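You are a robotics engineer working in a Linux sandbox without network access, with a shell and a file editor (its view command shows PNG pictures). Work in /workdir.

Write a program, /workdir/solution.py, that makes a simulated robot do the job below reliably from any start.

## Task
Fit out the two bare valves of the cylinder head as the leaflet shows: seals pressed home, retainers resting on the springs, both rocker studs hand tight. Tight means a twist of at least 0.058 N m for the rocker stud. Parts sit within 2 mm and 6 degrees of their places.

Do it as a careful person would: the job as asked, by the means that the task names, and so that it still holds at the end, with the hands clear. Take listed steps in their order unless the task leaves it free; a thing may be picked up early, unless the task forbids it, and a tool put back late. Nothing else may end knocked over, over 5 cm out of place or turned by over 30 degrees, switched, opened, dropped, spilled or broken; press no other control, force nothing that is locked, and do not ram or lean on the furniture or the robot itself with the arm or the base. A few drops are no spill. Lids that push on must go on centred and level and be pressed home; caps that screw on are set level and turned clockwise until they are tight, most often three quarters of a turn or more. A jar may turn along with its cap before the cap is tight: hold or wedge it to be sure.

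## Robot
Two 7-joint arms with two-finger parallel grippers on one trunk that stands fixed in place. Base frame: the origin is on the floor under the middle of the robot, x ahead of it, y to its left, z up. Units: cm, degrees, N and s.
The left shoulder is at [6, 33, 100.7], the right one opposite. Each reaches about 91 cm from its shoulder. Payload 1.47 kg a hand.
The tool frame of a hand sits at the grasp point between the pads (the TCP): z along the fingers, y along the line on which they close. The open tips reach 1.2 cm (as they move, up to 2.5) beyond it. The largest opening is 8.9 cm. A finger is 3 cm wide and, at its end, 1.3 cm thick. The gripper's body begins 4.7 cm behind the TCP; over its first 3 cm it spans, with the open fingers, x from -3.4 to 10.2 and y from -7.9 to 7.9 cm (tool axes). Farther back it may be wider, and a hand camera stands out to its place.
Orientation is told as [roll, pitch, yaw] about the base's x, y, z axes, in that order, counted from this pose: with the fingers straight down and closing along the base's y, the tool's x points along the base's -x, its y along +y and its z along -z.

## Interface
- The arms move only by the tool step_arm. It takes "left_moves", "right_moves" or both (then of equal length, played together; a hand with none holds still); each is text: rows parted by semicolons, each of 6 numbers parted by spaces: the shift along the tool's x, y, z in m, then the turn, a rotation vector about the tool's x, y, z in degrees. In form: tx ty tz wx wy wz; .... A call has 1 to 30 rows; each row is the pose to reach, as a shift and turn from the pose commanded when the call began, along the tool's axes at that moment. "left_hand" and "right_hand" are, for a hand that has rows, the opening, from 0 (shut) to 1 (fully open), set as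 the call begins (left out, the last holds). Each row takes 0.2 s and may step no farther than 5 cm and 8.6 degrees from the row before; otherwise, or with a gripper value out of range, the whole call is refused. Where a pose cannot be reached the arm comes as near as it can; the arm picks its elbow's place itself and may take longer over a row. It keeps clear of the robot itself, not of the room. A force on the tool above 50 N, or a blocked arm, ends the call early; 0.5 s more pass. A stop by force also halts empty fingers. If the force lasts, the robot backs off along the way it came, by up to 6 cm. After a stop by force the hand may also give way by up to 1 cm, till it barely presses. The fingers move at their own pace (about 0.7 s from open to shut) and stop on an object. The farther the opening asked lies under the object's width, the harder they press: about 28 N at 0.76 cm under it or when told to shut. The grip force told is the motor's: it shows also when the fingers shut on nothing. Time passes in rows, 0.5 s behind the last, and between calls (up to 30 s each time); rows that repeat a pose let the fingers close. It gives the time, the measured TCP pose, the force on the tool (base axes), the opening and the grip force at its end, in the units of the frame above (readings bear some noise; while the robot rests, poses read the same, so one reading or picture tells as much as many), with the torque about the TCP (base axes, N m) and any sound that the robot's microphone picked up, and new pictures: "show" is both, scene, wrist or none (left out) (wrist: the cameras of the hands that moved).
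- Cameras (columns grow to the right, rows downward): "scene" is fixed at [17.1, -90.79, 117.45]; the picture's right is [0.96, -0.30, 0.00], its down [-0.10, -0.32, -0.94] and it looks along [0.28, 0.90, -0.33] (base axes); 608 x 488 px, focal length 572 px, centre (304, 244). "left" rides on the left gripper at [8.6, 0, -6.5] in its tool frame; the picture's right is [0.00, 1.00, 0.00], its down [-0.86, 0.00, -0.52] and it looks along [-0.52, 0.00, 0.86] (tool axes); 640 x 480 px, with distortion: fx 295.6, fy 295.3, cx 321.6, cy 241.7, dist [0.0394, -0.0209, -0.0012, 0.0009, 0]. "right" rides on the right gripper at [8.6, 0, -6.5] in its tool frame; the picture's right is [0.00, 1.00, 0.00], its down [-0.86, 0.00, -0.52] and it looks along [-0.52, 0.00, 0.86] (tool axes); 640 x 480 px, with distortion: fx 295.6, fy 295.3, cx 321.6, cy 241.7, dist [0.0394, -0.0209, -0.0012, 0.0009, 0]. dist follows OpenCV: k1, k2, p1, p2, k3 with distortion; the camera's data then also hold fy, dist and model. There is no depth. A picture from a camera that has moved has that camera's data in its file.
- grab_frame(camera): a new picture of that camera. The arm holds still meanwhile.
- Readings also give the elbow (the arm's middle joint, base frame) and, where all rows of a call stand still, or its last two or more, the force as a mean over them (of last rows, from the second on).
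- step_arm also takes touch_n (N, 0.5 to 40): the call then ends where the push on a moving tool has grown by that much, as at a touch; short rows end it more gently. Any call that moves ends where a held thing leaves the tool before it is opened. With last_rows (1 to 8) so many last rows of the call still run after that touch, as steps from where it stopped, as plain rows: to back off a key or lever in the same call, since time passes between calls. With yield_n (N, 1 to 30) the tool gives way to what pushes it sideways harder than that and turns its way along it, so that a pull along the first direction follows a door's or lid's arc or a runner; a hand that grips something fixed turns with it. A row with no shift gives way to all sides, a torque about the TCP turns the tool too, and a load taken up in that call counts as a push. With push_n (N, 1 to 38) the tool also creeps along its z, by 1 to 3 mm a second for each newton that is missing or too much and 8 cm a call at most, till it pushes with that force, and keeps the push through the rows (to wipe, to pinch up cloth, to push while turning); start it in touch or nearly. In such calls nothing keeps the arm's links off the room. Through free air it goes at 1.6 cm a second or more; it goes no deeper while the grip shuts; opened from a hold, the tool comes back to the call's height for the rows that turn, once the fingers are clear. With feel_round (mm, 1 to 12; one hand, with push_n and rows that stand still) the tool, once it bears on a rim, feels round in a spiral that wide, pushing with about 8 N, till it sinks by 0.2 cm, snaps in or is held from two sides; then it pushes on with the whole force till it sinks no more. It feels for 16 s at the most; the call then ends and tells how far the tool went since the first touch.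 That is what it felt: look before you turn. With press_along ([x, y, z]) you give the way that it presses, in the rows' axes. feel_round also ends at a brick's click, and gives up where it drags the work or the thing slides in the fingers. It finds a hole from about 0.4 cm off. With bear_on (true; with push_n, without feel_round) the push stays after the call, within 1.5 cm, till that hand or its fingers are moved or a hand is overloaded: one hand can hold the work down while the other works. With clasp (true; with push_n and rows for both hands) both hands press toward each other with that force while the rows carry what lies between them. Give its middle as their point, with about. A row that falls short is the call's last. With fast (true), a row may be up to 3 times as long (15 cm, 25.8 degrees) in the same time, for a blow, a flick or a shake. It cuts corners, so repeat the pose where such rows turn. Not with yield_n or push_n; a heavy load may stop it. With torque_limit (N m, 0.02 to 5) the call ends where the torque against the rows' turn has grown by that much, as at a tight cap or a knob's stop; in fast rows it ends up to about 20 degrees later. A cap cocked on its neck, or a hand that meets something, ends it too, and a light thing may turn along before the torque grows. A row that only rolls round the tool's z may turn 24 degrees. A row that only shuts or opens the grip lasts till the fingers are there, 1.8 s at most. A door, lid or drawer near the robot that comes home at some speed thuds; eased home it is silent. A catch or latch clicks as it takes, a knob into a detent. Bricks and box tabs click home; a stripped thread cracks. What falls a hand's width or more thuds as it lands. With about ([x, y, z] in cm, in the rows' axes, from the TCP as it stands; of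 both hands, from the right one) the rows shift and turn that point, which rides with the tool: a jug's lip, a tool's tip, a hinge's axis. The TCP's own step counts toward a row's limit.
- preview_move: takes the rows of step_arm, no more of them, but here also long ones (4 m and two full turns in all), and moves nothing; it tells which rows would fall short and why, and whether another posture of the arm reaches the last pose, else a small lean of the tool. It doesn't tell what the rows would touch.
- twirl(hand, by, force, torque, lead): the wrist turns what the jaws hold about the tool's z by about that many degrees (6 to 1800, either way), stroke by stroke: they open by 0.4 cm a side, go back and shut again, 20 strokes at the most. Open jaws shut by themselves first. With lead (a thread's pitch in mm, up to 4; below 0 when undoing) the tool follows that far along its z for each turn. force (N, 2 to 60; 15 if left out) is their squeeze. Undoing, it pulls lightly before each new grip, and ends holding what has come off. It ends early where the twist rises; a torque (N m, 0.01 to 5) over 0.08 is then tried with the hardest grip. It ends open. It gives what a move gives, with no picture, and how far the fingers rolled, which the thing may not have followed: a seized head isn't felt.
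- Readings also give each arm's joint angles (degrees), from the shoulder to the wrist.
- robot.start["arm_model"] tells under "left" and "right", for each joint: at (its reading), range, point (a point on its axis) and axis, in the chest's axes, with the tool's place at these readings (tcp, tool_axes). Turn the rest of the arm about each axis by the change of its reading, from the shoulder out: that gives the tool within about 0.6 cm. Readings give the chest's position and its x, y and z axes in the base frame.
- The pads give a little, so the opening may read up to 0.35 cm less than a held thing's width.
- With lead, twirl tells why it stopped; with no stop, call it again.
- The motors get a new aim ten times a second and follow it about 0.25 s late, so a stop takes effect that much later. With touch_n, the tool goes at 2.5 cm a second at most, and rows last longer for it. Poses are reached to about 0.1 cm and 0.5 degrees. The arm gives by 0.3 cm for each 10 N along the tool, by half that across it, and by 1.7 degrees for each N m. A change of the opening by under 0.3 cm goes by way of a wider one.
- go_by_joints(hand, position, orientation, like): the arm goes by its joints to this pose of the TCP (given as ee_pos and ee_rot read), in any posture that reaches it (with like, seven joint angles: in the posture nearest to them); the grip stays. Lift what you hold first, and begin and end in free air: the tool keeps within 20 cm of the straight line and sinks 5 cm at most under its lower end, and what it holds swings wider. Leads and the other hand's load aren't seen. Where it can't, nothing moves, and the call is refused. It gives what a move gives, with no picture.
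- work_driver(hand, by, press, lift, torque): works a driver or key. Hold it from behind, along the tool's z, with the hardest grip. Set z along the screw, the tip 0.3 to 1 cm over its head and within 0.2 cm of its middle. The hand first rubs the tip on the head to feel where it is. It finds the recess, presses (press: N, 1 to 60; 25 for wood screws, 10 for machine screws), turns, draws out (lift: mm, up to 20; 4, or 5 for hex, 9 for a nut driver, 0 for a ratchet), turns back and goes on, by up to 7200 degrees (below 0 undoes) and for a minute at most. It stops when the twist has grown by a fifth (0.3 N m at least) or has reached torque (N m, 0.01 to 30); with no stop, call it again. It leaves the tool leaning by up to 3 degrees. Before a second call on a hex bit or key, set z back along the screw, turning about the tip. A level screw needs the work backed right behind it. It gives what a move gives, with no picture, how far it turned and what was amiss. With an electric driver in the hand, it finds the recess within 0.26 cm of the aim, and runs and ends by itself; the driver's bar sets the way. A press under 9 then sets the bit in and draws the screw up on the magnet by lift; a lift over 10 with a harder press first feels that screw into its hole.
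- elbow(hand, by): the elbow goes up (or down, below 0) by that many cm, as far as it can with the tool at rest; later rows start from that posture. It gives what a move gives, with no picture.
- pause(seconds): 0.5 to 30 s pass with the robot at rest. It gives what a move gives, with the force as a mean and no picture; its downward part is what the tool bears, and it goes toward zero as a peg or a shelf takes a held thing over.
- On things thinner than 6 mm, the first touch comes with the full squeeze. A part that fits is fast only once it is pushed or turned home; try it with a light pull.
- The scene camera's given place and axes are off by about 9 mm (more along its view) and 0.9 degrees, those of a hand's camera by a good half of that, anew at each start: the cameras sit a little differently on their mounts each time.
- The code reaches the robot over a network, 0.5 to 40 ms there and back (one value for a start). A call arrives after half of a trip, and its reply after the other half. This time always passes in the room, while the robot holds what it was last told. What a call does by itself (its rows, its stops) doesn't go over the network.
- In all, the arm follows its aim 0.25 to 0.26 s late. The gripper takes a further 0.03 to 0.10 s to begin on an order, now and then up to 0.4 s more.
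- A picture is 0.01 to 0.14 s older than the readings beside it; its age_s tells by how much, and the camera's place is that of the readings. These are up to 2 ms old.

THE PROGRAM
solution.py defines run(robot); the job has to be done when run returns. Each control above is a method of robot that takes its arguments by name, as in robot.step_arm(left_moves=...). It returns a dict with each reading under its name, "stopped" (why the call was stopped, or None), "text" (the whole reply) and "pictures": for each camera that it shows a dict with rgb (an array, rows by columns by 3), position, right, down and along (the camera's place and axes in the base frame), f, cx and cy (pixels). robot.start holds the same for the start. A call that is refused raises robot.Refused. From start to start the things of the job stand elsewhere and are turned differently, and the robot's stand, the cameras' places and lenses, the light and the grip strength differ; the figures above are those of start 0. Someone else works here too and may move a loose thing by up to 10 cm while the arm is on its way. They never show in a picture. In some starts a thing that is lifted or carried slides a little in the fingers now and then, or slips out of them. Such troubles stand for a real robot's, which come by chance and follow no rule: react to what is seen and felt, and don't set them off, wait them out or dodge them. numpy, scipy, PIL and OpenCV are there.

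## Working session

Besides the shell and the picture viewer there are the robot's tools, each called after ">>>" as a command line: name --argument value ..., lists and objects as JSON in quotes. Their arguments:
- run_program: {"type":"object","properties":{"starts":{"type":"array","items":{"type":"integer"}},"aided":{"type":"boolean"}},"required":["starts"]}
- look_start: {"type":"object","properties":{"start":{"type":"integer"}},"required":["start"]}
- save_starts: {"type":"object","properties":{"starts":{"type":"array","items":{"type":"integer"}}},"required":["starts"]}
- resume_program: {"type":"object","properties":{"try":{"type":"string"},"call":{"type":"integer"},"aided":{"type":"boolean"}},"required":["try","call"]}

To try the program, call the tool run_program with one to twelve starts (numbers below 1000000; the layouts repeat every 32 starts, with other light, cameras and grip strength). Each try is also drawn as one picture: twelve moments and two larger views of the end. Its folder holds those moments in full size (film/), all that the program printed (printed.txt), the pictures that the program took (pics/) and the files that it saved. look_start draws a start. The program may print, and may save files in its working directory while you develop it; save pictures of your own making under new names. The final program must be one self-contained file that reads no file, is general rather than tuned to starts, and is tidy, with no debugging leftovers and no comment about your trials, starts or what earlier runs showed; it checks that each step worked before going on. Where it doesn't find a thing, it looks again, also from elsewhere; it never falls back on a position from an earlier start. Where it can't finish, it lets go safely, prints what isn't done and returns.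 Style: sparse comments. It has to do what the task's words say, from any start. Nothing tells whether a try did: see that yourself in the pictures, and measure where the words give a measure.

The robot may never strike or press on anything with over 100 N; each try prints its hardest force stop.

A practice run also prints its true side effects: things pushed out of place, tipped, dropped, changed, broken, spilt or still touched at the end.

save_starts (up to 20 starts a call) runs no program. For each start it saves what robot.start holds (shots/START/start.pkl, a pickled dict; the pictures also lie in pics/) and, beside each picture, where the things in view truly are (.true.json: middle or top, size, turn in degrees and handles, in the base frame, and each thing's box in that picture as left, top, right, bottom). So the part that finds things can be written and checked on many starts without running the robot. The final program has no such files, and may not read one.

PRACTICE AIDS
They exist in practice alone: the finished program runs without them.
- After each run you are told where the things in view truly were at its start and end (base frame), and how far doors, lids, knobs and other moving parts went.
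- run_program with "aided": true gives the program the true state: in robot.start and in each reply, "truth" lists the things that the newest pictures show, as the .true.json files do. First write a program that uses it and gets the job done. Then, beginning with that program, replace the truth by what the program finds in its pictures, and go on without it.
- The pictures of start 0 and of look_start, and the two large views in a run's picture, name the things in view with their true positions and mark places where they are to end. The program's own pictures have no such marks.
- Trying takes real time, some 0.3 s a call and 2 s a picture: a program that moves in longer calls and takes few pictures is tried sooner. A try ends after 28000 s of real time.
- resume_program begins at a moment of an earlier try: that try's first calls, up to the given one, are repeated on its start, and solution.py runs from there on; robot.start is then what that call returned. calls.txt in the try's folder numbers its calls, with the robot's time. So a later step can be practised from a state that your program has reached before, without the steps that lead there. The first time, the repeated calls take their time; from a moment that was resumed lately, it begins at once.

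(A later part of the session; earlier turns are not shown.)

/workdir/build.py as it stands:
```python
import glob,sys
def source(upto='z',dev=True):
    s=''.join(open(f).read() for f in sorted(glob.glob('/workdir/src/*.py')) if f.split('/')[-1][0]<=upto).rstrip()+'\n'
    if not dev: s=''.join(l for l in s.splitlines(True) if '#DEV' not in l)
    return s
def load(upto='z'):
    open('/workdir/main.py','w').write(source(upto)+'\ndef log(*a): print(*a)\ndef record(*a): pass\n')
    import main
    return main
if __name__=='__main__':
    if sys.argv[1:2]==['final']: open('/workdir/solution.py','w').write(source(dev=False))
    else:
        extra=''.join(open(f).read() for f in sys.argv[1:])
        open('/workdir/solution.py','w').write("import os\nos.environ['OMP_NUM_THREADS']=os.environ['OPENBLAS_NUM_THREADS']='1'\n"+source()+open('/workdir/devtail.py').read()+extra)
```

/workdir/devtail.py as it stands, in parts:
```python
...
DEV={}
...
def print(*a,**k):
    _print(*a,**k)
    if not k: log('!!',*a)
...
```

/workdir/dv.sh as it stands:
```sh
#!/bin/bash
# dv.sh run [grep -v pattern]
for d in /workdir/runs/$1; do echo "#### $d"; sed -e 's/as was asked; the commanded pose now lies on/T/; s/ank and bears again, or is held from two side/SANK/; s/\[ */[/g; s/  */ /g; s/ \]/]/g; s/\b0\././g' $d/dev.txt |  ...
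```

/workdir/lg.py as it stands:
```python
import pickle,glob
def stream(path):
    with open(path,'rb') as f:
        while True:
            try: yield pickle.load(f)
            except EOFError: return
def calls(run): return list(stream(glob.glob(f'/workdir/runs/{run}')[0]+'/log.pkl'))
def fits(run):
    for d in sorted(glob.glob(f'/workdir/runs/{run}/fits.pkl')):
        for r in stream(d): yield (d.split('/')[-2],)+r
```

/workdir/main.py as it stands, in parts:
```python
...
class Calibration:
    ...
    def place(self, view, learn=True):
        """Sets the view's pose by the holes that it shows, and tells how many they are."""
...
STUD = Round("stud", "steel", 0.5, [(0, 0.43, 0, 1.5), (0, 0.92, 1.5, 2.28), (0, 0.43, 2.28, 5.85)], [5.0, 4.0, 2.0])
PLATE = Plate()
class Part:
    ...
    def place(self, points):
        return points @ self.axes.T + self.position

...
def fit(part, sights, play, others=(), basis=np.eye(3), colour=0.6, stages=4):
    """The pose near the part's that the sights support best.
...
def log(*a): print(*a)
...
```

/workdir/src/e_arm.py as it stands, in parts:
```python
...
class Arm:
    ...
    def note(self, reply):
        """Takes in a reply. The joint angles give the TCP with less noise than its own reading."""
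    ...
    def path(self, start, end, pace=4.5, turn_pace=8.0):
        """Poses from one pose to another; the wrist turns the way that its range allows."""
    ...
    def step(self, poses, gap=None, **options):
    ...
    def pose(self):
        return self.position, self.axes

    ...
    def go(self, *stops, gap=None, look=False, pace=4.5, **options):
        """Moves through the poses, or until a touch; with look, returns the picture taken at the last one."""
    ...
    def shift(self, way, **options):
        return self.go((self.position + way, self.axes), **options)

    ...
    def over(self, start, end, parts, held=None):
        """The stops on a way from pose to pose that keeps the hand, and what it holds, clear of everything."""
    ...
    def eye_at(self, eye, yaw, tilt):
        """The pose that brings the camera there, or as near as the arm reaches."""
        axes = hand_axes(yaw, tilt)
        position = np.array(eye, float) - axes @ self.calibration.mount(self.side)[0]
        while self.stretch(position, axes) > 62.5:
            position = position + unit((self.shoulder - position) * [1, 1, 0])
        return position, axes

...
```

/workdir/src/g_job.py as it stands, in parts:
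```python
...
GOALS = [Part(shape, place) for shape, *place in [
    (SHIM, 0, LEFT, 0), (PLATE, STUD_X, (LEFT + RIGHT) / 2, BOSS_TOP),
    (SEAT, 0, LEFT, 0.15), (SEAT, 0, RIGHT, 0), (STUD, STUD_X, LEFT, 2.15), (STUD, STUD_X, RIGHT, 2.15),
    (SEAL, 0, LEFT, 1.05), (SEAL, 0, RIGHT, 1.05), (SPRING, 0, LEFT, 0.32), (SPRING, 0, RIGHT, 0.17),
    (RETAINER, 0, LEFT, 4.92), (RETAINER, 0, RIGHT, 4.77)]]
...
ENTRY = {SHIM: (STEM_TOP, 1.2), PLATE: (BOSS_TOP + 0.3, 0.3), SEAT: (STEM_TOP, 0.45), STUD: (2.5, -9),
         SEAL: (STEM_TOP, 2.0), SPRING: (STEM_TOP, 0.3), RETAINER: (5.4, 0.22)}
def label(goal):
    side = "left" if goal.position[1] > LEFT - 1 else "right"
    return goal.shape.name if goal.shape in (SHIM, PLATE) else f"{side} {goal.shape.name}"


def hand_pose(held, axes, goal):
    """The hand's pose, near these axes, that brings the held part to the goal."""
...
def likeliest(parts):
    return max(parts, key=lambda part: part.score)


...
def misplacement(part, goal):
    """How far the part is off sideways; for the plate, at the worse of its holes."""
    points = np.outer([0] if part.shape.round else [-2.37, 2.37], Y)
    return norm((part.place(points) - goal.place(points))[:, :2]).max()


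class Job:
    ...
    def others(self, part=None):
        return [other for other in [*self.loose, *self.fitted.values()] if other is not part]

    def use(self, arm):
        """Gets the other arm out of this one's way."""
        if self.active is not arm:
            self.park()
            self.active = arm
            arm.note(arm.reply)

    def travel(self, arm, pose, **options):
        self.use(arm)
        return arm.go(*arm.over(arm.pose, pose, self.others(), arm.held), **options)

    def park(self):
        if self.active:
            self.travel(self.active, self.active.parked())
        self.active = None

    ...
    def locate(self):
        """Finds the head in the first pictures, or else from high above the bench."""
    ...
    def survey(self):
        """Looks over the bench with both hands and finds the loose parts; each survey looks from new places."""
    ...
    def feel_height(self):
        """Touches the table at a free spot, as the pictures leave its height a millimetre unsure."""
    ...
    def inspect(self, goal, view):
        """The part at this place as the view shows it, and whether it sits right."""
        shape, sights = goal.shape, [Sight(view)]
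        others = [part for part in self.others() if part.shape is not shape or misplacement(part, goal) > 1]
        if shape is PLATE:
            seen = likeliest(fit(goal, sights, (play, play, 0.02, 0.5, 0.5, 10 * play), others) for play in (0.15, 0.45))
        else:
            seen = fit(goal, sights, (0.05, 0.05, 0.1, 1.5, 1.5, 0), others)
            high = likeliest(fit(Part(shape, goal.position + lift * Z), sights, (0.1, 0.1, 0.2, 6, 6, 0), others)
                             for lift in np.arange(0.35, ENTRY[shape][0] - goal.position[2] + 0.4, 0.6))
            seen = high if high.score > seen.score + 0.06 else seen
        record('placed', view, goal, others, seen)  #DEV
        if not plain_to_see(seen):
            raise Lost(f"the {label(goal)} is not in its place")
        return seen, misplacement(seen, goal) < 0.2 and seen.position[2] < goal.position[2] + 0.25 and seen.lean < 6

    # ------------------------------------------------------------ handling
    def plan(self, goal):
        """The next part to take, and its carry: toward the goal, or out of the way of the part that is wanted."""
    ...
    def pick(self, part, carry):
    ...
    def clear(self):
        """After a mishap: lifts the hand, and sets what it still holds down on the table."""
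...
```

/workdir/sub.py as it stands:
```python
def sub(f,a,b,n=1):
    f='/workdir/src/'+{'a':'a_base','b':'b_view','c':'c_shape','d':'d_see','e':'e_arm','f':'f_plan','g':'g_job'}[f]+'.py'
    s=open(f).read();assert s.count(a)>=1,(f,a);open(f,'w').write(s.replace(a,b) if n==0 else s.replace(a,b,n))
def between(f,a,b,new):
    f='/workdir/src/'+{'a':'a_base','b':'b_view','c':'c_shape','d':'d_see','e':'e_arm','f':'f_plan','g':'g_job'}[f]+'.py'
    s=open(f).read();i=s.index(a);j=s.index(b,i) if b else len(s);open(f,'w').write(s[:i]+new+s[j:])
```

```bash
cd /workdir; cat > e1.py <<'E'
from sub import *
sub('g','''            high = likeliest(fit(Part(shape, goal.position + lift * Z), sights, (0.1, 0.1, 0.2, 6, 6, 0), others)
                             for lift in np.arange(0.35, ENTRY[shape][0] - goal.position[2] + 0.4, 0.6))
            seen = high if high.score > seen.score + 0.06 else seen
''','''        if shape not in (PLATE, STUD):
            high = likeliest(fit(Part(shape, goal.position + lift * Z), sights, (0.1, 0.1, 0.2, 6, 6, 0), others)
                             for lift in np.arange(0.35, ENTRY[shape][0] - goal.position[2] + 0.4, 0.6))
            seen = high if high.score > seen.score + 0.06 else seen
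''')
sub('g','''        return seen, misplacement(seen, goal) < 0.2 and seen.position[2] < goal.position[2] + 0.25 and seen.lean < 6
''','''        slack = 0.27 if shape is PLATE else 0.2
        return seen, misplacement(seen, goal) < slack and seen.position[2] < goal.position[2] + 0.25 and seen.lean < 6
''')
E
python3 e1.py; cat > x2.py <<'E'

def deck_views(job,tag):
    vs=[]
    arm=job.active
    for y,yaw in ((-3,165),(14,195)):
        try: vs.append(job.travel(arm,arm.eye_at((3,y,21),yaw,31),gap=8.9,look=True))
        except Trouble as t: print(t)
    truth={ (t['name'],tuple(t['centre'])):t for t in arm.reply.get('truth',[])}
    with open('deck.pkl','ab') as f: pickle.dump((tag,[v.__dict__ for v in vs],list(truth.values()),DEV.get('origin')),f)
    log('deck',[v.holes for v in vs])
def drops(robot):
    job=Job(robot);job.locate();job.survey();job.feel_height()
    rng=np.random.default_rng(int(abs(job.calibration.state[0]*1000)))
    for arm in sorted(job.arms,key=lambda a:a is not job.active):
        job.use(arm);deck_views(job,'ref')
    for k in (0,1,2,4,6,8,10,3,5,7,9,11):
        goal=GOALS[k]
        try:
            part,carry=job.plan(goal);arm=carry.arm
            job.pick(part,carry)
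            axes=carry.grip.pose(goal if carry.target.final else carry.target.part,carry.place.spin)[1]
            hover=Part(goal.shape,np.r_[goal.position[:2],ENTRY[goal.shape][0]+1.1])
            if not carry.target.final: hover=Part(goal.shape,np.array([-20,5,0.]),carry.target.part.axes)
            pos,axes=hand_pose(arm.held,axes,hover)
            stops=arm.over(arm.pose,(pos+2.5*Z,axes),job.others(),arm.held)+[(pos,axes)]
            poses=[p for a,b in zip([arm.pose]+stops,stops) for p in arm.path(a,b)]
            n=int(rng.integers(1,len(poses)))
            if n>0: arm.go(*poses[:n])
            at=arm.load.middle;arm.held=None
            arm.step(poses[n:n+3],gap=arm.gap+0.6)
            log('DROP',label(goal),n,len(poses),np.round(at,1),arm.reply.get('heard'))
            arm.shift(4*Z)
            deck_views(job,label(goal))
            j=arm.reply[arm.side+'_joint angles']
            if abs(j[2])>45:
                p=arm.position;arm.note(robot.elbow(hand=arm.side,by=20));log('elbow',j[:3],arm.reply[arm.side+'_joint angles'][:3],np.round(arm.position-p,2))
        except Trouble as t:
            print(t)
            job.clear()
    job.survey()
    for arm in sorted(job.arms,key=lambda a:a is not job.active):
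        job.use(arm);deck_views(job,'end')
    job.park()
DEV['main']=drops
E
python3 build.py x2.py
```

```text
(no output)
```

>>> run_program --starts '[2,22,4]' --aided true

```text
start 2: the program ran to its end; ended at 423 s after 178 calls; force stops 0; side effects: none; picture: runs/021_start2/film.png
truly, at the start (base frame, cm): brass spring seat middle [43.5, 17.2, 76.0], turned 90.0 degrees; black valve spring middle [49.0, -1.8, 75.5], turned 161.0 degrees; silver spring retainer middle [43.5, -8.9, 75.8], turned 90.0 degrees; brass spring seat middle [43.5, 9.4, 75.3], turned 95.0 degrees; black valve spring middle [34.1, -17.7, 75.5], turned -18.0 degrees; silver spring retainer middle [43.5, -13.5, 75.8], turned 90.0 degrees; red spring shim middle [43.5, 22.0, 75.7], turned 90.0 degrees; black guide plate middle [44.7, -25.9, 76.4], turned -87.0 degrees; blue stem seal middle [38.1, 1.8, 73.7], turned -135.0 degrees; rocker stud middle [48.0, 6.2, 75.9], turned 91.0 degrees; blue stem seal middle [50.4, 11.4, 73.7], turned -55.0 degrees; rocker stud middle [50.7, -9.9, 75.9], turned 136.0 degrees; white mailer right inner wall middle [47.5, 51.6, 73.1], turned to -0.0 degrees (shut 90.0, open 0.0); valve gear leaflet middle [89.5, -3.0, 98.3], turned -90.0 degrees
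truly, at the end (base frame, cm): brass spring seat middle [58.3, 7.4, 84.6], turned 128.0 degrees; black valve spring middle [48.9, -1.8, 75.5], turned 162.0 degrees; silver spring retainer middle [49.8, -7.3, 73.5], turned 95.0 degrees; brass spring seat middle [52.2, 6.2, 73.4], turned 55.0 degrees; black valve spring middle [61.9, -2.5, 86.7], turned 171.0 degrees; silver spring retainer middle [52.0, -1.6, 73.9], turned 64.0 degrees; red spring shim middle [48.8, 16.3, 73.1], turned 131.0 degrees; black guide plate middle [40.0, -9.2, 74.1], turned -93.0 degrees; blue stem seal middle [55.4, 3.4, 86.0], turned 155.0 degrees; rocker stud middle [48.8, 11.5, 73.8], turned 176.0 degrees; blue stem seal middle [50.4, 11.4, 73.7], turned -55.0 degrees; rocker stud middle [58.2, -3.8, 85.0], turned 139.0 degrees; white mailer right front ear middle [39.3, 59.7, 73.1], turned to -0.0 degrees (shut 90.0, open 0.0); white mailer right inner wall middle [47.5, 51.6, 73.1], turned to -0.0 degrees (shut 90.0, open 0.0); white mailer right wall top middle [47.5, 55.0, 73.1], turned to -0.0 degrees (shut 90.0, open 0.0); white mailer right outer wall middle [47.5, 58.5, 73.1], turned to -0.0 degrees (shut 90.0, open 0.0)
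truly, parts that move: white mailer right inner wall turns from 90 (shut) to 0 (open) degrees: -0 at the start, -0 to -0 on the way, -0 at the end; white mailer right front ear turns from 90 (shut) to 0 (open) degrees: -0 at the start, -0 to -0 on the way, -0 at the end; white mailer right wall top turns from 90 (shut) to 0 (open) degrees: -0 at the start, -0 to -0 on the way, -0 at the end; white mailer right outer wall turns from 90 (shut) to 0 (open) degrees: -0 at the start, -0 to -0 on the way, -0 at the end
the fingers met something on their way to the spring
the fingers met something on their way to the seal

start 22: the program ran to its end; ended at 436 s after 186 calls; force stops 0; side effects: head spring on the floor; head shim on the floor; picture: runs/021_start22/film.png
truly, at the start (base frame, cm): brass spring seat middle [33.5, 22.2, 76.0], turned 90.0 degrees; black valve spring middle [28.8, 3.7, 75.5], turned -3.0 degrees; silver spring retainer middle [33.5, -3.9, 75.8], turned 90.0 degrees; brass spring seat middle [33.5, 17.6, 76.0], turned 90.0 degrees; black valve spring middle [24.2, 2.0, 75.5], turned -174.0 degrees; silver spring retainer middle [33.1, -10.9, 75.1], turned 87.0 degrees; red spring shim middle [33.5, 27.0, 75.7], turned 90.0 degrees; black guide plate middle [34.3, -22.2, 76.4], turned -90.0 degrees; blue stem seal middle [38.6, 11.2, 73.7], turned 168.0 degrees; rocker stud middle [28.2, 13.3, 75.9], turned 169.0 degrees; blue stem seal middle [37.8, 34.3, 73.7], turned -112.0 degrees; rocker stud middle [30.9, -30.5, 75.9], turned -120.0 degrees; white mailer right inner wall middle [37.5, 56.6, 73.1], turned to -0.0 degrees (shut 90.0, open 0.0); green stem seal box middle [52.5, 52.5, 73.9], turned -95.0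 degrees; white mailer right wall top middle [37.5, 60.0, 73.1], turned to -0.0 degrees (shut 90.0, open 0.0); valve gear leaflet middle [79.1, 0.5, 98.3], turned -89.0 degrees
truly, at the end (base frame, cm): brass spring seat middle [39.7, 20.3, 73.4], turned -172.0 degrees; black valve spring middle [38.1, -16.3, 74.5], turned -175.0 degrees; silver spring retainer middle [33.5, -3.9, 75.8], turned 90.0 degrees; brass spring seat middle [40.1, 15.5, 73.4], turned 162.0 degrees; silver spring retainer middle [41.2, -4.8, 73.5], turned 84.0 degrees; red spring shim middle [4.3, 30.8, 0.1], turned -28.0 degrees; black guide plate middle [46.8, -5.4, 85.6], turned -130.0 degrees; blue stem seal middle [26.4, -6.9, 73.7], turned 36.0 degrees; rocker stud middle [25.6, 6.9, 73.8], turned 19.0 degrees; blue stem seal middle [42.9, 30.6, 73.7], turned -119.0 degrees; rocker stud middle [49.9, 0.3, 85.0], turned -31.0 degrees; black cover nut middle [47.5, -58.4, 82.7], turned -90.0 degrees; gold pump cover middle [47.5, -62.9, 81.4], turned -90.0 degrees; black cover nut middle [45.8, -67.3, 82.7], turned -90.0 degrees; yellow nut driver middle [54.5, -47.0, 80.4], turned -90.0 degrees; black cover nut middle [49.3, -67.3, 82.7], turned -90.0 degrees
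truly, parts that move: white mailer right inner wall turns from 90 (shut) to 0 (open) degrees: -0 at the start, -0 to -0 on the way, -0 at the end; white mailer right wall top turns from 90 (shut) to 0 (open) degrees: -0 at the start, -0 to -0 on the way, -0 at the end; white mailer right front ear turns from 90 (shut) to 0 (open) degrees: -0 at the start, -0 to -0 on the way, -0 at the end; white mailer right outer wall turns from 90 (shut) to 0 (open) degrees: -0 at the start, -0 to -0 on the way, -0 at the end
the right arm was held up: out of reach
the fingers missed the seal
the spring is not where it was
a spring is not where it was

start 4: the program ran to its end; ended at 440 s after 197 calls; force stops 0; side effects: head seal on the floor; head stud on the floor; head seal on the floor; head spring on the floor; head guide plate was dropped, not set down; head spring was dropped, not set down; picture: runs/021_start4/film.png
truly, at the start (base frame, cm): brass spring seat middle [48.5, 17.2, 76.0], turned 90.0 degrees; black valve spring middle [39.2, 4.7, 75.5], turned 106.0 degrees; silver spring retainer middle [48.2, -6.9, 75.1], turned 86.0 degrees; brass spring seat middle [47.5, 6.2, 75.3], turned 99.0 degrees; black valve spring middle [54.1, -12.7, 75.5], turned -99.0 degrees; silver spring retainer middle [48.5, -13.5, 75.8], turned 90.0 degrees; red spring shim middle [48.5, 22.0, 75.7], turned 90.0 degrees; black guide plate middle [49.3, -28.0, 76.4], turned -87.0 degrees; blue stem seal middle [43.8, -14.8, 73.7], turned 165.0 degrees; rocker stud middle [44.0, -21.3, 75.9], turned -56.0 degrees; blue stem seal middle [42.5, 12.9, 73.7], turned -162.0 degrees; rocker stud middle [56.4, -33.1, 75.9], turned -166.0 degrees
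truly, at the end (base frame, cm): brass spring seat middle [56.2, 10.0, 73.4], turned 121.0 degrees; black valve spring middle [39.2, 4.7, 75.5], turned 106.0 degrees; silver spring retainer middle [67.8, 7.9, 84.7], turned 64.0 degrees; brass spring seat middle [53.6, 4.4, 73.4], turned 46.0 degrees; black valve spring middle [25.4, -25.8, 2.5], turned 86.0 degrees; silver spring retainer middle [58.1, -17.2, 73.7], turned 88.0 degrees; red spring shim middle [54.2, 21.5, 73.1], turned -102.0 degrees; black guide plate middle [54.5, -19.0, 73.6], turned 77.0 degrees; rocker stud middle [-36.2, -48.6, 0.8], turned -70.0 degrees; rocker stud middle [41.4, -4.0, 75.9], turned -166.0 degrees; white mailer right front ear middle [44.3, 59.8, 73.1], turned to -0.0 degrees (shut 90.0, open 0.0); white mailer right inner wall middle [52.5, 51.6, 73.1], turned to -0.0 degrees (shut 90.0, open 0.0); white mailer right wall top middle [52.5, 55.0, 73.1], turned to -0.0 degrees (shut 90.0, open 0.0); white mailer right outer wall middle [52.5, 58.5, 73.1], turned to -0.0 degrees (shut 90.0, open 0.0); white mailer front wall middle [44.2, 70.0, 73.1], turned to 0.0 degrees (shut 90.0, open 0.0)
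truly, parts that move: white mailer right front ear turns from 90 (shut) to 0 (open) degrees: -0 at the start, -0 to -0 on the way, -0 at the end; white mailer right inner wall turns from 90 (shut) to 0 (open) degrees: -0 at the start, -0 to -0 on the way, -0 at the end; white mailer right wall top turns from 90 (shut) to 0 (open) degrees: -0 at the start, -0 to -0 on the way, -0 at the end; white mailer right outer wall turns from 90 (shut) to 0 (open) degrees: -0 at the start, -0 to -0 on the way, -0 at the end; white mailer front wall turns from 90 (shut) to 0 (open) degrees: 0 at the start, 0 to 0 on the way, 0 at the end
the right arm was held up: out of reach
the fingers met something on their way to the spring
```

```bash
cd /workdir; ./dv.sh '021_*' 'grip|pick|deck|felt|survey' | cut -c1-150
```

```text
#### /workdir/runs/021_start2
 23 80 plan == shim [-17. 26. -8.5] right b0 e-.4/.0 c0.9(.0,.2,.7) t0 gap1.3 way2 
 32 93 DROP shim 2 9 [-16.6 26. 5.6] thud
 35 99 plan == guide plate [-16.5 -21.9 -8.1] right b6 e0.5/1.1 c1.0(.3,.4,.4) t5 gap1.3 way2 
 43 114 DROP guide plate 5 13 [-11.1 -14.8 10.2] thud, thud
 46 118 plan == seat [-17. 21.2 -8.2] right b0 e0.3/.0 c1.9(1.1,.2,.5) t0 gap1.3 way2 
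 56 132 DROP left seat 5 8 [-5.6 12.5 5.9] None
 59 137 plan == stud [-12.6 10.2 -8.3] left b0 e4.5/.0 c1.1(.0,.4,.4) t0 gap1.3 way2 
 69 158 DROP left stud 1 9 [-12.8 10.3 2.] thud
 73 165 elbow [77.8, 15.7, -51.7] [51.0, 11.1, -22.9] [-. .02 .]
 73 165 plan == seal [-22.4 5.8 -10.4] left b0 e0.1/.0 c1.7(.6,.7,.4) t0 gap1.3 way2 
 82 180 DROP left seal 10 14 [-5.6 7.6 6.4] None
 85 187 plan == spring [-26.4 -13.7 -8.7] left b0 e3.4/.0 c0.1(.0,.0,.1) t0 gap1.3 way2 
 89 199 !! the fingers met something on their way to the spring
 91 203 plan == retainer [-17. -9.5 -8.5] left b0 e0.4/.0 c0.2(.0,.1,.0) t0 gap1.3 way2 
100 216 DROP left retainer 2 10 [-15.1 -7.5 2.5] thud
103 223 plan == seat [-17.1 13.3 -8.8] left b0 e0.3/.0 c2.2(1.1,.5,.6) t12 gap1.3 way2 
111 236 DROP right seat 2 8 [-14.2 11.6 .8] thud
115 243 elbow [91.7, 24.3, -67.9] [74.2, 15.1, -48.1] [. -.02 -.]
115 243 plan == stud [-9.8 -5.9 -8.3] left b18 e3.2/.8 c2.4(1.0,1.2,.2) t17 gap1.3 way5 
123 272 DROP right stud 12 16 [1.1 1.3 11.] None
127 279 elbow [83.6, 18.4, -58.4] [73.9, 14.8, -47.7] [-.01 -.02 .03]
127 279 plan == seal [-10.1 15.4 -10.4] left b32 e0.9/-1.0 c4.9(2.0,2.0,.9) t32 gap1.3 way5 
131 293 !! the fingers met something on their way to the seal
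133 297 plan == spring [-26.4 -13.7 -8.7] left b0 e3.4/.0 c0.1(.0,.0,.1) t0 gap1.3 way2 
143 312 DROP right spring 8 10 [-3.2 .9 9.9] None
147 320 elbow [87.1, 20.3, -62.5] [81.4, 17.4, -56.0] [.03 -.09 .03]
147 320 plan == retainer [-17. -4.9 -8.4] left b0 e0.4/.0 c0.1(.0,.1,.0) t0 gap1.3 way2 
155 333 DROP right retainer 2 8 [-14.2 -3.5 1.5] thud
159 341 elbow [89.0, 21.3, -64.5] [82.8, 17.7, -57.4] [.02 -.06 .08]
178 423 end real 571 cpu 121
#### /workdir/runs/021_start22
 23 80 plan == shim [-17. 26. -8.6] right b0 e-.4/.0 c1.0(.0,.3,.7) t1 gap1.3 way2 
 31 93 DROP shim 2 9 [-16.9 26. 3.2] thud, thud, thud, thud
 35 101 elbow [-1.2, 35.1, 65.4] [51.3, 18.1, -.3] [-.04 .04 .08]
 35 101 plan == guide plate [-16.9 -23.2 -8.2] left b6 e0.6/1.6 c0.9(.1,.4,.2) t6 gap1.3 way2 
 45 123 DROP guide plate 8 14 [-4.7 -7.1 10.3] thud
 48 128 plan == seat [-17. 16.6 -8.2] right b0 e0.3/.0 c2.2(1.1,.2,.5) t0 gap1.3 way2 
 57 146 DROP left seat 4 7 [-6.8 11.5 6.1] thud
 60 152 plan == stud [-19.6 -31.5 -8.3] left b0 e4.5/.0 c0.3(.0,.0,.0) t0 gap1.3 way2 
 70 177 DROP left stud 12 16 [.3 .7 10.8] None
 73 182 plan == seal [-11.9 10.2 -10.4] right b0 e0.1/-.5 c3.2(.8,1.7,.4) t0 gap1.3 way2 
 82 210 !! the right arm was held up: out of reach
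 85 215 held seal h1 s0.92 d [.05 .06 -.] at [-23.99 -7.97 -9.15] l0.5 ERR [.01 -.07 -.01] l3
 86 217 put down [-.1 .1 -.03] T [-.1 .1 .06] l0
 88 219 plan == spring [-21.6 2.7 -8.7] right b0 e3.4/.0 c0.2(.0,.2,.1) t0 gap1.3 way2 
 96 232 DROP left spring 3 8 [-14.4 4.3 4.7] thud
100 239 elbow [176.0, -40.1, -108.5] [175.9, -40.0, -108.5] [.03 -.04 .]
100 239 plan == retainer [-17.4 -11.9 -9.2] right b0 e0.4/.0 c0.5(.0,.4,.0) t0 gap1.3 way2 
101 239 right hand would fall short: row 8, 9 (row 8: joint 1 at its end (1 is at the shoulder); short by 1.3 cm and 1.0 degrees; another posture of t
102 239 plan == retainer [-17.4 -11.9 -9.2] right b0 e0.4/.0 c0.5(.0,.4,.0) t0 gap1.3 way2 
103 239 right hand would fall short: row 8, 9 (row 8: joint 1 at its end (1 is at the shoulder); short by 1.3 cm and 3.0 degrees; another posture of t
104 239 plan == retainer [-17.4 -11.9 -9.2] right b0 e0.4/.0 c0.5(.0,.4,.0) t0 gap1.3 way2 
105 239 right hand would fall short: row 8, 9 (row 8: joint 1 at its end (1 is at the shoulder); short by 1.3 cm and 1.0 degrees; another posture of t
106 239 plan == retainer [-17.4 -11.9 -9.2] right b0 e0.4/.0 c0.5(.0,.4,.1) t0 gap1.3 way2 
107 239 right hand would fall short: row 9, 10 (row 9: joint 1 at its end (1 is at the shoulder); short by 1.3 cm and 5.0 degrees; another posture of 
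108 239 plan == retainer [-17.4 -11.9 -9.2] right b0 e0.4/.0 c0.6(.0,.4,.2) t0 gap1.3 way2 
109 239 right hand would fall short: row 8, 9 (row 8: joint 1 at its end (1 is at the shoulder); short by 1.2 cm and 3.0 degrees; another posture of t
110 239 plan == retainer [-17.4 -11.9 -9.2] left b0 e0.4/.0 c0.7(.0,.4,.0) t0 gap1.3 way2 
120 261 DROP left retainer 4 10 [-12.4 -6.2 4.7] thud
123 266 plan == seat [-17. 21.2 -8.2] left b0 e0.3/.0 c2.7(1.1,1.0,.6) t0 gap1.3 way2 
132 281 DROP right seat 2 8 [-14.1 18.4 2.9] thud
135 286 plan == stud [-22.3 12.3 -8.3] right b0 e4.5/.0 c0.6(.0,.0,.3) t0 gap1.3 way2 
145 305 DROP right stud 13 22 [-6.5 7. 11.2] None
148 310 plan == seal [-12.7 33.3 -10.5] left b0 e0.1/.0 c2.5(.6,1.2,.4) t0 gap1.3 way2 
156 330 !! the fingers missed the seal
158 335 plan == spring [-26.3 1. -8.7] left b0 e3.4/.0 c0.1(.0,.0,.1) t0 gap1.3 way2 
161 341 !! the spring is not where it was
163 345 plan == retainer [-17. -4.9 -8.5] left b0 e0.4/.0 c0.1(.0,.1,.0) t0 gap1.3 way2 
165 347 !! a spring is not where it was
186 436 end real 591 cpu 112
#### /workdir/runs/021_start4
 23 83 plan == shim [-17. 26. -8.6] left b0 e-.4/.0 c1.3(.0,.3,.7) t1 gap1.3 way2 
 34 103 DROP shim 4 15 [-14.4 23. 4.7] None
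 38 108 elbow [155.9, -32.7, -117.1] [167.0, -24.9, -133.4] [.09 .04 .04]
 38 108 plan == guide plate [-16.9 -24. -8.1] right b18 e0.9/2.6 c1.9(.7,.2,.7) t17 gap1.3 way2 
 48 127 DROP guide plate 2 14 [-17. -24. 6.4] thud
 51 132 plan == seat [-18. 10.2 -8.9] left b0 e0.3/.0 c2.6(1.1,.6,.5) t11 gap1.3 way2 
 62 154 DROP left seat 9 16 [-7.6 9. 5.8] None
 66 161 elbow [159.4, -28.8, -122.6] [164.2, -25.8, -129.3] [-.03 -.1 -.]
 66 161 plan == stud [-9.1 -29.1 -8.3] right b18 e4.5/-.2 c1.1(.3,.2,.3) t17 gap1.3 way2 
 75 184 !! the right arm was held up: out of reach
 78 188 held stud h2 s0.96 d [-.01 -.07 -.02] at [-24. -.22 -9.18] l0.1 ERR [-. -.02 -.05] l0
 79 190 put down [-.02 -. -.02] T [-.1 .09 .08] l1
 81 192 plan == seal [-21.7 -10.8 -10.4] left b0 e0.1/.0 c2.1(.6,.8,.4) t0 gap1.3 way2 
 92 215 DROP left seal 7 14 [-10.7 -1.6 4.5] thud, thud
 96 222 elbow [90.2, 50.1, -78.7] [52.5, 19.4, -28.5] [-.02 -.04 -.01]
 96 222 plan == spring [-11.4 -8.7 -8.7] left b12 e3.4/-.2 c0.9(.2,.6,.1) t12 gap1.3 way2 
100 231 !! the fingers met something on their way to the spring
102 235 plan == retainer [-17.3 -2.9 -9.] left b0 e0.4/.0 c0.7(.0,.3,.4) t0 gap1.3 way2 
112 250 DROP left retainer 6 7 [-.1 8.3 9.1] None
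115 256 plan == seat [-17. 21.2 -8.2] right b0 e0.3/.0 c2.5(1.1,.2,.9) t0 gap1.3 way2 
125 274 DROP right seat 5 14 [-11.1 15.2 4.2] thud
128 280 plan == stud [-21.5 -17.3 -8.2] right b12 e4.5/-.1 c0.7(.2,.1,.4) t11 gap1.3 way2 
137 293 DROP right stud 2 13 [-21.4 -17.4 6.4] thud, thud
140 299 plan == seal [-23. 16.9 -10.4] right b0 e0.1/.5 c2.1(.8,.7,.6) t0 gap1.3 way2 
150 315 DROP right seal 2 9 [-20.1 15.1 -.7] thud
153 321 plan == spring [-11.4 -8.7 -8.7] right b12 e3.4/-.2 c0.9(.2,.6,.2) t12 gap1.3 way2 
162 335 DROP right spring 5 10 [-6.2 -3.4 7.8] thud
165 340 plan == retainer [-17. -9.5 -8.4] right b-6 e0.4/.0 c1.1(.1,.1,.9) t5 gap1.3 way2 
175 353 DROP right retainer 1 8 [-17. -9.7 1.4] thud
197 440 end real 583 cpu 114
```

```bash
cd /workdir; python3 - <<'E'
from lg import *
import numpy as np, cv2
ims=[]
for r in ('021_start2','021_start22','021_start4'):
    S=list(stream(f'runs/{r}/deck.pkl'))
    ims.append(np.hstack([S[k][1][i]['rgb'][0:360,60:580] for k,i in ((0,0),(-1,0),(-1,1))]))
cv2.imwrite('v/a.png',cv2.cvtColor(np.vstack(ims),cv2.COLOR_RGB2BGR))
E
```

```text
(no output)
```

View /workdir/v/a.png

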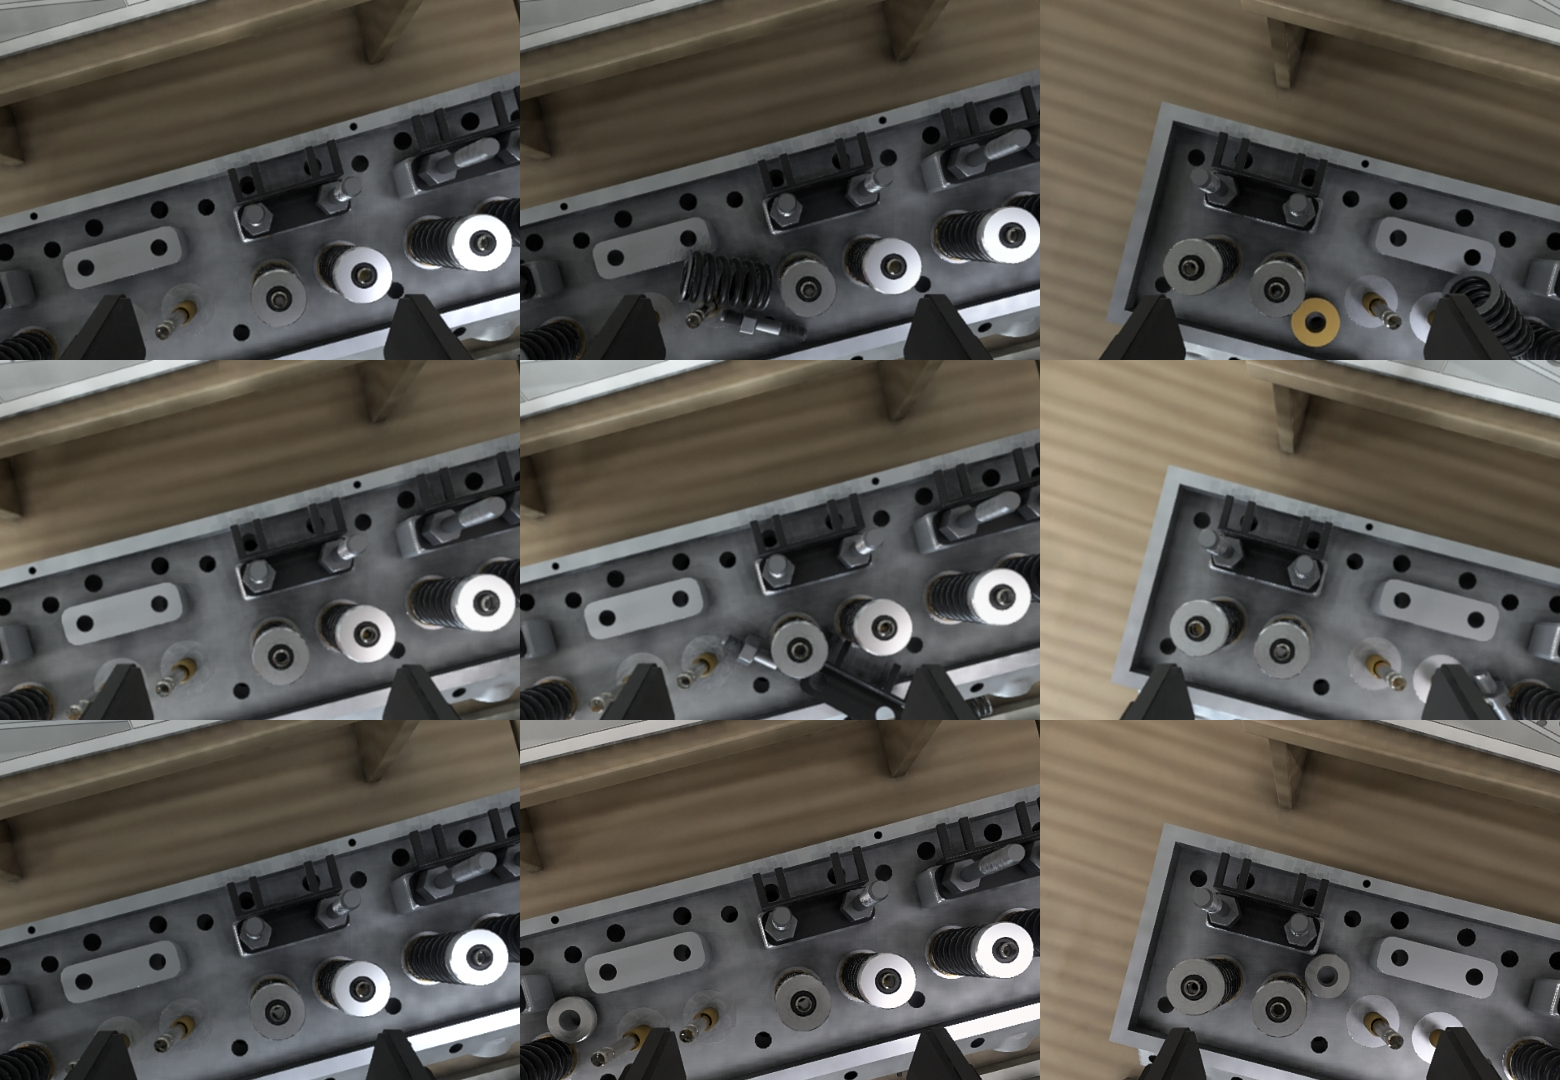

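```bash
cd /workdir; python3 - <<'E'
from lg import *
import numpy as np, glob
for d in sorted(glob.glob('runs/*/log.pkl')):
    r=d.split('/')[1]
    try: C=calls(r)
    except Exception as e: continue
    if not C or not isinstance(C[0],tuple) or len(C[0])!=4: continue
    for i,(n,name,kw,o) in enumerate(C):
        if 'left the tool' in str(o.get('stopped')):
            side='left' if 'left_moves' in kw else 'right'
            print(r,n,o['stopped'][:30],len(kw[side+'_moves'].split(';')),'rows',[ (c[3]['t'],c[3][side+'_ee_pos'],c[3][side+'_finger_gap']) for c in C[i-3:i+1] if 't' in c[3]],o.get('heard'))
E
grep -h -c SLID runs/*/dev.txt | tr '\n' ' '; grep -h -c "grip" runs/*/dev.txt | tr '\n' ' '; ls runs | tr '\n' ' '
```

```text
014_start1 173 stopped in row 9 (left hand):  10 rows [(364.7, [24.87, -6.44, 79.15], 4.52), (365.6, [24.87, -6.43, 79.14], 3.17), (366.7, [24.62, -6.51, 85.2], 3.17), (368.9, [41.59, 4.33, 95.1], 0.01)] thud
019_start14 27 stopped in row 3 (right hand): 3 rows [(77.9, [54.85, -32.04, 78.53], 7.81), (78.9, [54.93, -32.26, 78.61], 7.81), (80.5, [54.9, -32.24, 78.63], 6.59), (82.5, [54.84, -32.18, 84.49], 0.02)] None
020_start14 28 stopped in row 2 (right hand): 2 rows [(95.5, [53.32, 16.77, 77.56], 3.26), (96.9, [53.39, 16.53, 83.71], 3.26), (99.1, [70.07, -1.06, 94.96], 3.16), (100.2, [70.39, -1.41, 92.61], 0.0)] None
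020_start8 53 stopped in row 1 (left hand):  1 rows [(127.9, [61.72, 1.69, 89.0], 7.83), (129.3, [61.72, 1.69, 89.02], 6.58), (130.4, [61.76, 1.57, 94.96], 6.33), (131.5, [61.49, 1.67, 92.87], 0.01)] None
0 0 0 1 3 1 0 0 0 1 0 2 0 0 0 0 0 0 0 0 0 0 10 9 7 12 6 2 0 2 2 2 3 3 3 2 3 2 1 7 3 10 10 11 002_start1 004_start0 005_start3 006_start3 007_start3 008_start3 009_start3 010_start9 011_start1 012_start27 012_start31 013_start32 013_start37 013_start43 013_start44 013_start45 013_start47 013_start48 013_start55 013_start56 013_start58 013_start60 013_start62 014_start1 014_start2 014_start7 015_start10 015_start2 015_start7 016_start10 017_start1 017_start10 017_start7 018_start1 018_start14 018_start7 019_start1 019_start14 019_start18 020_start14 020_start3 020_start8 021_start2 021_start22 021_start4 
```

```bash
cd /workdir; grep -H -B1 SLID runs/*/dev.txt | sed 's/runs.//; s/.dev.txt//; s/  */ /g' | cut -c1-170; python3 - <<'E'
from lg import *
import numpy as np, glob
# gap changes while carrying
tot=0
for d in sorted(glob.glob('runs/01[4-9]*/log.pkl')+glob.glob('runs/02*/log.pkl')):
    r=d.split('/')[1]
    C=calls(r); g=None; k=0
    for n,name,kw,o in C:
        if name!='step_arm': continue
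        side='left' if 'left_moves' in kw else 'right'
        h=kw.get(side+'_hand')
        gap=o[side+'_finger_gap']
        if h is not None:
            g=gap if h==0 and gap>.5 else None; z0=o[side+'_ee_pos'][2]; t0=o['t']; lifted=False
        elif g:
            if not lifted and o[side+'_ee_pos'][2]>z0+3: lifted=True;k+=1
            if abs(gap-g)>.1 and lifted: print(r,'carry',k,'call',n,'dt %.1f'%(o['t']-t0),g,gap); g=gap if gap>.5 else None
    tot+=k; print('   ',r,k,end='')
print(tot)
E
```

```text
015_start10- 94 210 held stud h6 s0.77 d [ 0.07 0.01 -0.02] at [4.66 2.89 3.39] l0.6 ERR [-0.02 -0.04 -0.08] l1
015_start10: 94 210 SLID 0.82 [ 0.04 0.01 -0.07] 1
--
015_start2- 89 238 held stud h3 s0.70 d [ 0.05 -0.04 0.01] at [4.67 3.3 3.44] l0.2 ERR [0.08 0. 0.07] l1
015_start2: 89 238 SLID 0.84 [0. 0.02 0.2 ] 7
015_start2- 90 240 held stud h5 s0.79 d [0. 0.03 0.01] at [4.56 3.23 3.28] l0.1 ERR [-0.03 0.12 0.21] l6
015_start2: 90 240 SLID 0.84 [0.02 0. 0.13] 0
--
015_start2- 96 257 held stud h5 s0.63 d [ 0.1 -0.09 0.06] at [4.58 3.21 3.08] l0.6 ERR [-0.09 0.22 0.31] l1
015_start2: 96 257 SLID 0.81 [ 0.25 -0.44 0.31] 3
--
015_start7- 37 98 held guide plate h3 s0.55 d [-0.11 -0.02 0.03] at [4.52 5.46 3.17] l1.2 ERR [-0.17 -0.04 -0.15] l3
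015_start7: 37 98 SLID 0.61 [ 0.01 -0.03 0.08] 3
--
017_start7- 22 70 held guide plate h4 s0.34 d [ 0.16 0. -0.06] at [4.71 5.63 3.31] l0.1 ERR [0.01 0.02 0.11] l8
017_start7: 22 70 SLID 0.54 [ 0.07 -0. -0.38] 8
--
018_start14- 26 88 held guide plate h3 s0.78 d [ 0.11 -0.01 -0.01] at [4.76 5.51 3.38] l0.9 ERR [0.05 0.01 0. ] l4
018_start14: 26 88 SLID 0.90 [ 0.13 -0.02 -0.08] 4
018_start14- 27 90 held guide plate h2 s0.79 d [ 0.09 -0.01 -0.01] at [4.55 5.61 3.76] l3.3 ERR [-0.01 0.01 -0.01] l1
018_start14: 27 90 SLID 0.93 [ 0.13 -0.03 -0.09] 0
014_start1 carry 8 call 132 dt 1.1 1.76 1.64
014_start1 carry 10 call 173 dt 3.3 3.17 0.01
    014_start1 10    014_start2 9    014_start7 7    015_start10 12    015_start2 6    015_start7 2    016_start10 0    017_start1 2    017_start10 2    017_start7 2    018_start1 2    018_start14 2    018_start7 2    019_start1 2019_start14 carry 1 call 27 dt 2.0 6.59 0.02
    019_start14 3    019_start18 2020_start14 carry 1 call 28 dt 4.7 3.26 0.0
    020_start14 1    020_start3 7020_start8 carry 3 call 52 dt 1.1 6.58 6.33
020_start8 carry 3 call 53 dt 2.2 6.33 0.01
    020_start8 3    021_start2 10    021_start22 9    021_start4 11106
```

```bash
cd /workdir; cat > j8.py <<'E'
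import sys
from lg import *
import numpy as np
for spec in sys.argv[1:]:
    r,a,b=spec.split(':')
    print(r)
    for n,name,kw,o in calls(r):
        if int(a)<=n<=int(b):
            side='left' if 'left_moves' in kw or kw.get('hand')=='left' else 'right'
            rows=kw.get(side+'_moves','').split(';')
            f=lambda v,k=1:' '.join(('%.'+str(k)+'f')%x for x in v)
            if name=='preview_move': print(n,'preview',o['text'][:140]); continue
            last=np.array(rows[-1].split(),float)*[100,100,100,1,1,1] if rows[0] else []
            print(n,side[0],len(rows),'>',f(last),{k:v for k,v in kw.items() if 'moves' not in k and k not in('show','press_along')} or '','|',f(o[side+'_ee_pos'],2),'|',f(o[side+'_ee_rot'],0),'| j',f(o[side+'_joint angles'],0),'| F',f(o[side+'_force']),'g',o[side+'_finger_gap'],str(o.get('stopped') or '')[11:75],o.get('heard') or '')
E
python3 j8.py 021_start2:87:89 021_start2:129:131 021_start22:80:82 021_start22:152:156 021_start4:73:75 021_start4:98:100; ./dv.sh '021_*' | grep -E "^ *(8[6-8]|12[89]|130|15[0-5]|9[7-9]) .*(pick|grip)" | cut -c1-140
```

```text
021_start2
87 l 19 > -33.0 18.7 -7.3 -37.1 -14.8 131.0 {'left_hand': 0.49438202247191015} | 33.94 -17.65 84.96 | 0 1 60 | j 56 28 5 100 -2 52 -58 | F -0.1 0.3 -0.3 g 4.38  
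88 l 2 > -0.0 -0.1 4.8 -0.0 -0.1 -0.4 {'touch_n': 3} | 34.20 -17.53 80.60 | -0 1 60 | j 56 32 5 101 -3 47 -57 | F 0.1 1.3 -0.2 g 4.38 row 2 (left hand): the force on the tool changed by as much as w 
89 l 1 > 0.2 0.1 -4.4 -0.2 -0.1 0.3 {'touch_n': 6} | 34.05 -17.83 84.89 | -0 1 60 | j 56 28 6 99 -3 52 -57 | F -0.2 -0.6 0.5 g 4.38  
021_start2
129 l 8 > -20.9 -5.2 7.3 -3.1 1.5 4.2 {'left_hand': 0.3415730337078652} | 44.95 10.65 78.55 | 0 33 -170 | j 85 18 -55 143 -74 8 118 | F -0.6 0.8 -0.5 g 3.07  
130 l 5 > 3.1 0.2 4.6 0.1 -0.3 -0.2 {'touch_n': 3} | 48.32 11.18 77.32 | 0 33 -170 | j 79 26 -52 138 -73 2 116 | F 0.6 0.1 2.4 g 3.07 row 2 (left hand): the force on the tool changed by as much as w 
131 l 1 > -2.1 0.2 -3.2 -0.1 -0.2 -0.0 {'touch_n': 6} | 44.84 10.36 78.90 | 0 32 -170 | j 84 16 -52 143 -72 10 115 | F -1.3 -0.8 0.0 g 3.07  
021_start22
80 r 1 > 0.0 0.0 0.0 0.0 0.0 0.0 {'right_hand': 0.0} | 38.19 11.21 75.68 | -0 -1 0 | j 175 -72 -103 105 -76 73 -84 | F 0.0 -0.3 -0.7 g 1.81  
81 r 4 > -0.0 0.0 -6.1 -0.1 0.2 0.4  | 38.20 11.31 81.75 | -0 -0 -0 | j 174 -68 -98 104 -70 78 -86 | F 0.1 -0.4 0.0 g 1.81  
82 r 13 > -10.3 -1.5 -13.1 0.2 0.3 74.7  | 46.89 9.74 94.54 | -0 0 -63 | j 175 -60 -94 84 -59 90 -39 | F 0.3 0.6 -0.7 g 1.81  
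021_start22
152 l 2 > -0.1 0.2 4.8 0.0 -0.2 0.2 {'touch_n': 3} | 37.82 34.16 76.96 | -0 -0 -110 | j 80 -28 -91 156 -52 36 105 | F 0.0 0.4 -0.7 g 3.06  
153 l 5 > 0.0 -0.1 1.2 -0.1 -0.1 -0.2 {'touch_n': 3} | 37.73 34.33 75.74 | -0 -0 -110 | j 84 -27 -96 156 -54 33 106 | F -0.6 0.3 -0.4 g 3.06  
154 l 1 > 0.0 0.0 0.0 0.0 0.0 0.0 {'left_hand': 0.0} | 37.73 34.33 75.74 | 0 -0 -110 | j 84 -27 -96 156 -54 33 106 | F -0.6 0.0 -1.0 g 0.02  
155 l 1 > 0.0 0.0 0.0 0.0 0.0 0.0 {'left_hand': 0.3415730337078652} | 37.73 34.33 75.73 | 0 -0 -110 | j 84 -27 -96 156 -54 33 106 | F -1.0 0.2 -0.1 g 2.99  
156 l 2 > -0.1 0.0 -5.9 0.0 -0.1 0.3 {'touch_n': 6} | 37.80 34.16 81.58 | -0 -0 -110 | j 65 -34 -73 155 -47 47 102 | F 0.3 -0.3 0.1 g 2.99  
021_start4
73 r 1 > 0.0 0.0 0.0 0.0 0.0 0.0 {'right_hand': 0.0} | 55.95 -33.59 79.90 | 0 17 -120 | j 100 -71 -98 123 -71 57 -23 | F -0.9 -0.1 0.1 g 0.91  
74 r 4 > 1.9 0.1 -5.7 0.4 0.3 0.3  | 56.17 -33.49 85.89 | -0 18 -120 | j 98 -68 -90 122 -63 62 -25 | F -0.3 -0.1 -1.5 g 0.91  
75 r 12 > 41.1 -7.0 -0.5 -12.8 -0.4 38.1  | 69.10 2.09 99.55 | 0 18 -158 | j 175 -66 -93 59 -77 85 34 | F 0.7 0.6 -0.3 g 0.91  
021_start4
98 l 8 > -18.9 18.4 0.6 -5.8 -18.2 14.2 {'left_hand': 0.49438202247191015} | 53.95 -12.56 84.81 | 0 13 180 | j 54 38 -10 86 -4 47 49 | F -0.1 -0.1 0.4 g 4.39  
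99 l 2 > -1.3 0.2 4.6 -0.1 0.1 -0.1 {'touch_n': 3} | 53.76 -12.77 81.84 | 0 13 180 | j 54 41 -10 87 -4 44 49 | F -0.5 -0.8 1.0 g 4.39 row 2 (left hand): the force on the tool changed by as much as w 
100 l 1 > 0.6 -0.1 -2.9 -0.2 0.0 -0.1 {'touch_n': 6} | 53.81 -12.66 84.90 | 1 13 -180 | j 53 38 -10 87 -4 47 49 | F -0.2 0.2 0.5 g 4.39  
 87 194 pick spring h2 s0.98 d [-.02 . .] at [-26.43 -13.73 -11.19] l0.5 ERR [-.01 -.01 .04] l0
 88 197 pick off [.17 .13 1.57] True
 97 212 grip 3.08/3.02 28.1 [.5, -.2, .7]
129 288 pick seal h1 s1.03 d [-.02 .02 .01] at [-10.1 15.42 -11.17] l0.4 ERR [-.01 .02 .07] l0
130 291 pick off [-1.73 -.13 1.1] True
151 328 pick off [-.04 .04 .] False
152 329 grip 3.01/3.02 27.9 [.0, -.3, .4]
128 276 pick off [.05 -.1 .02] False
129 277 grip 2.18/2.02 26.3 [.7, -.9, .0]
151 321 pick seal h0 s1.08 d [.01 -.05 .01] at [-12.69 33.23 -11.2] l0.4 ERR [.01 -.06 .04] l0
153 326 pick off [.01 .06 .1] False
154 326 grip .02/1.74 21.1 [-.6, .0, -1.0]
 88 209 pick off [.15 .01 .15] False
 98 227 pick spring h5 s0.62 d [. -. .] at [-11.34 -8.72 -11.21] l0.7 ERR [.03 -.01 .03] l0
 99 229 pick off [.06 -.09 3.07] True
130 284 pick stud h4 s0.78 d [-. .01 -.] at [-21.48 -17.32 -11.17] l0.0 ERR [.02 -.02 .05] l0
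155 325 pick spring h5 s0.67 d [. .01 .] at [-11.34 -8.71 -11.21] l0.7 ERR [.04 -. .03] l0
```

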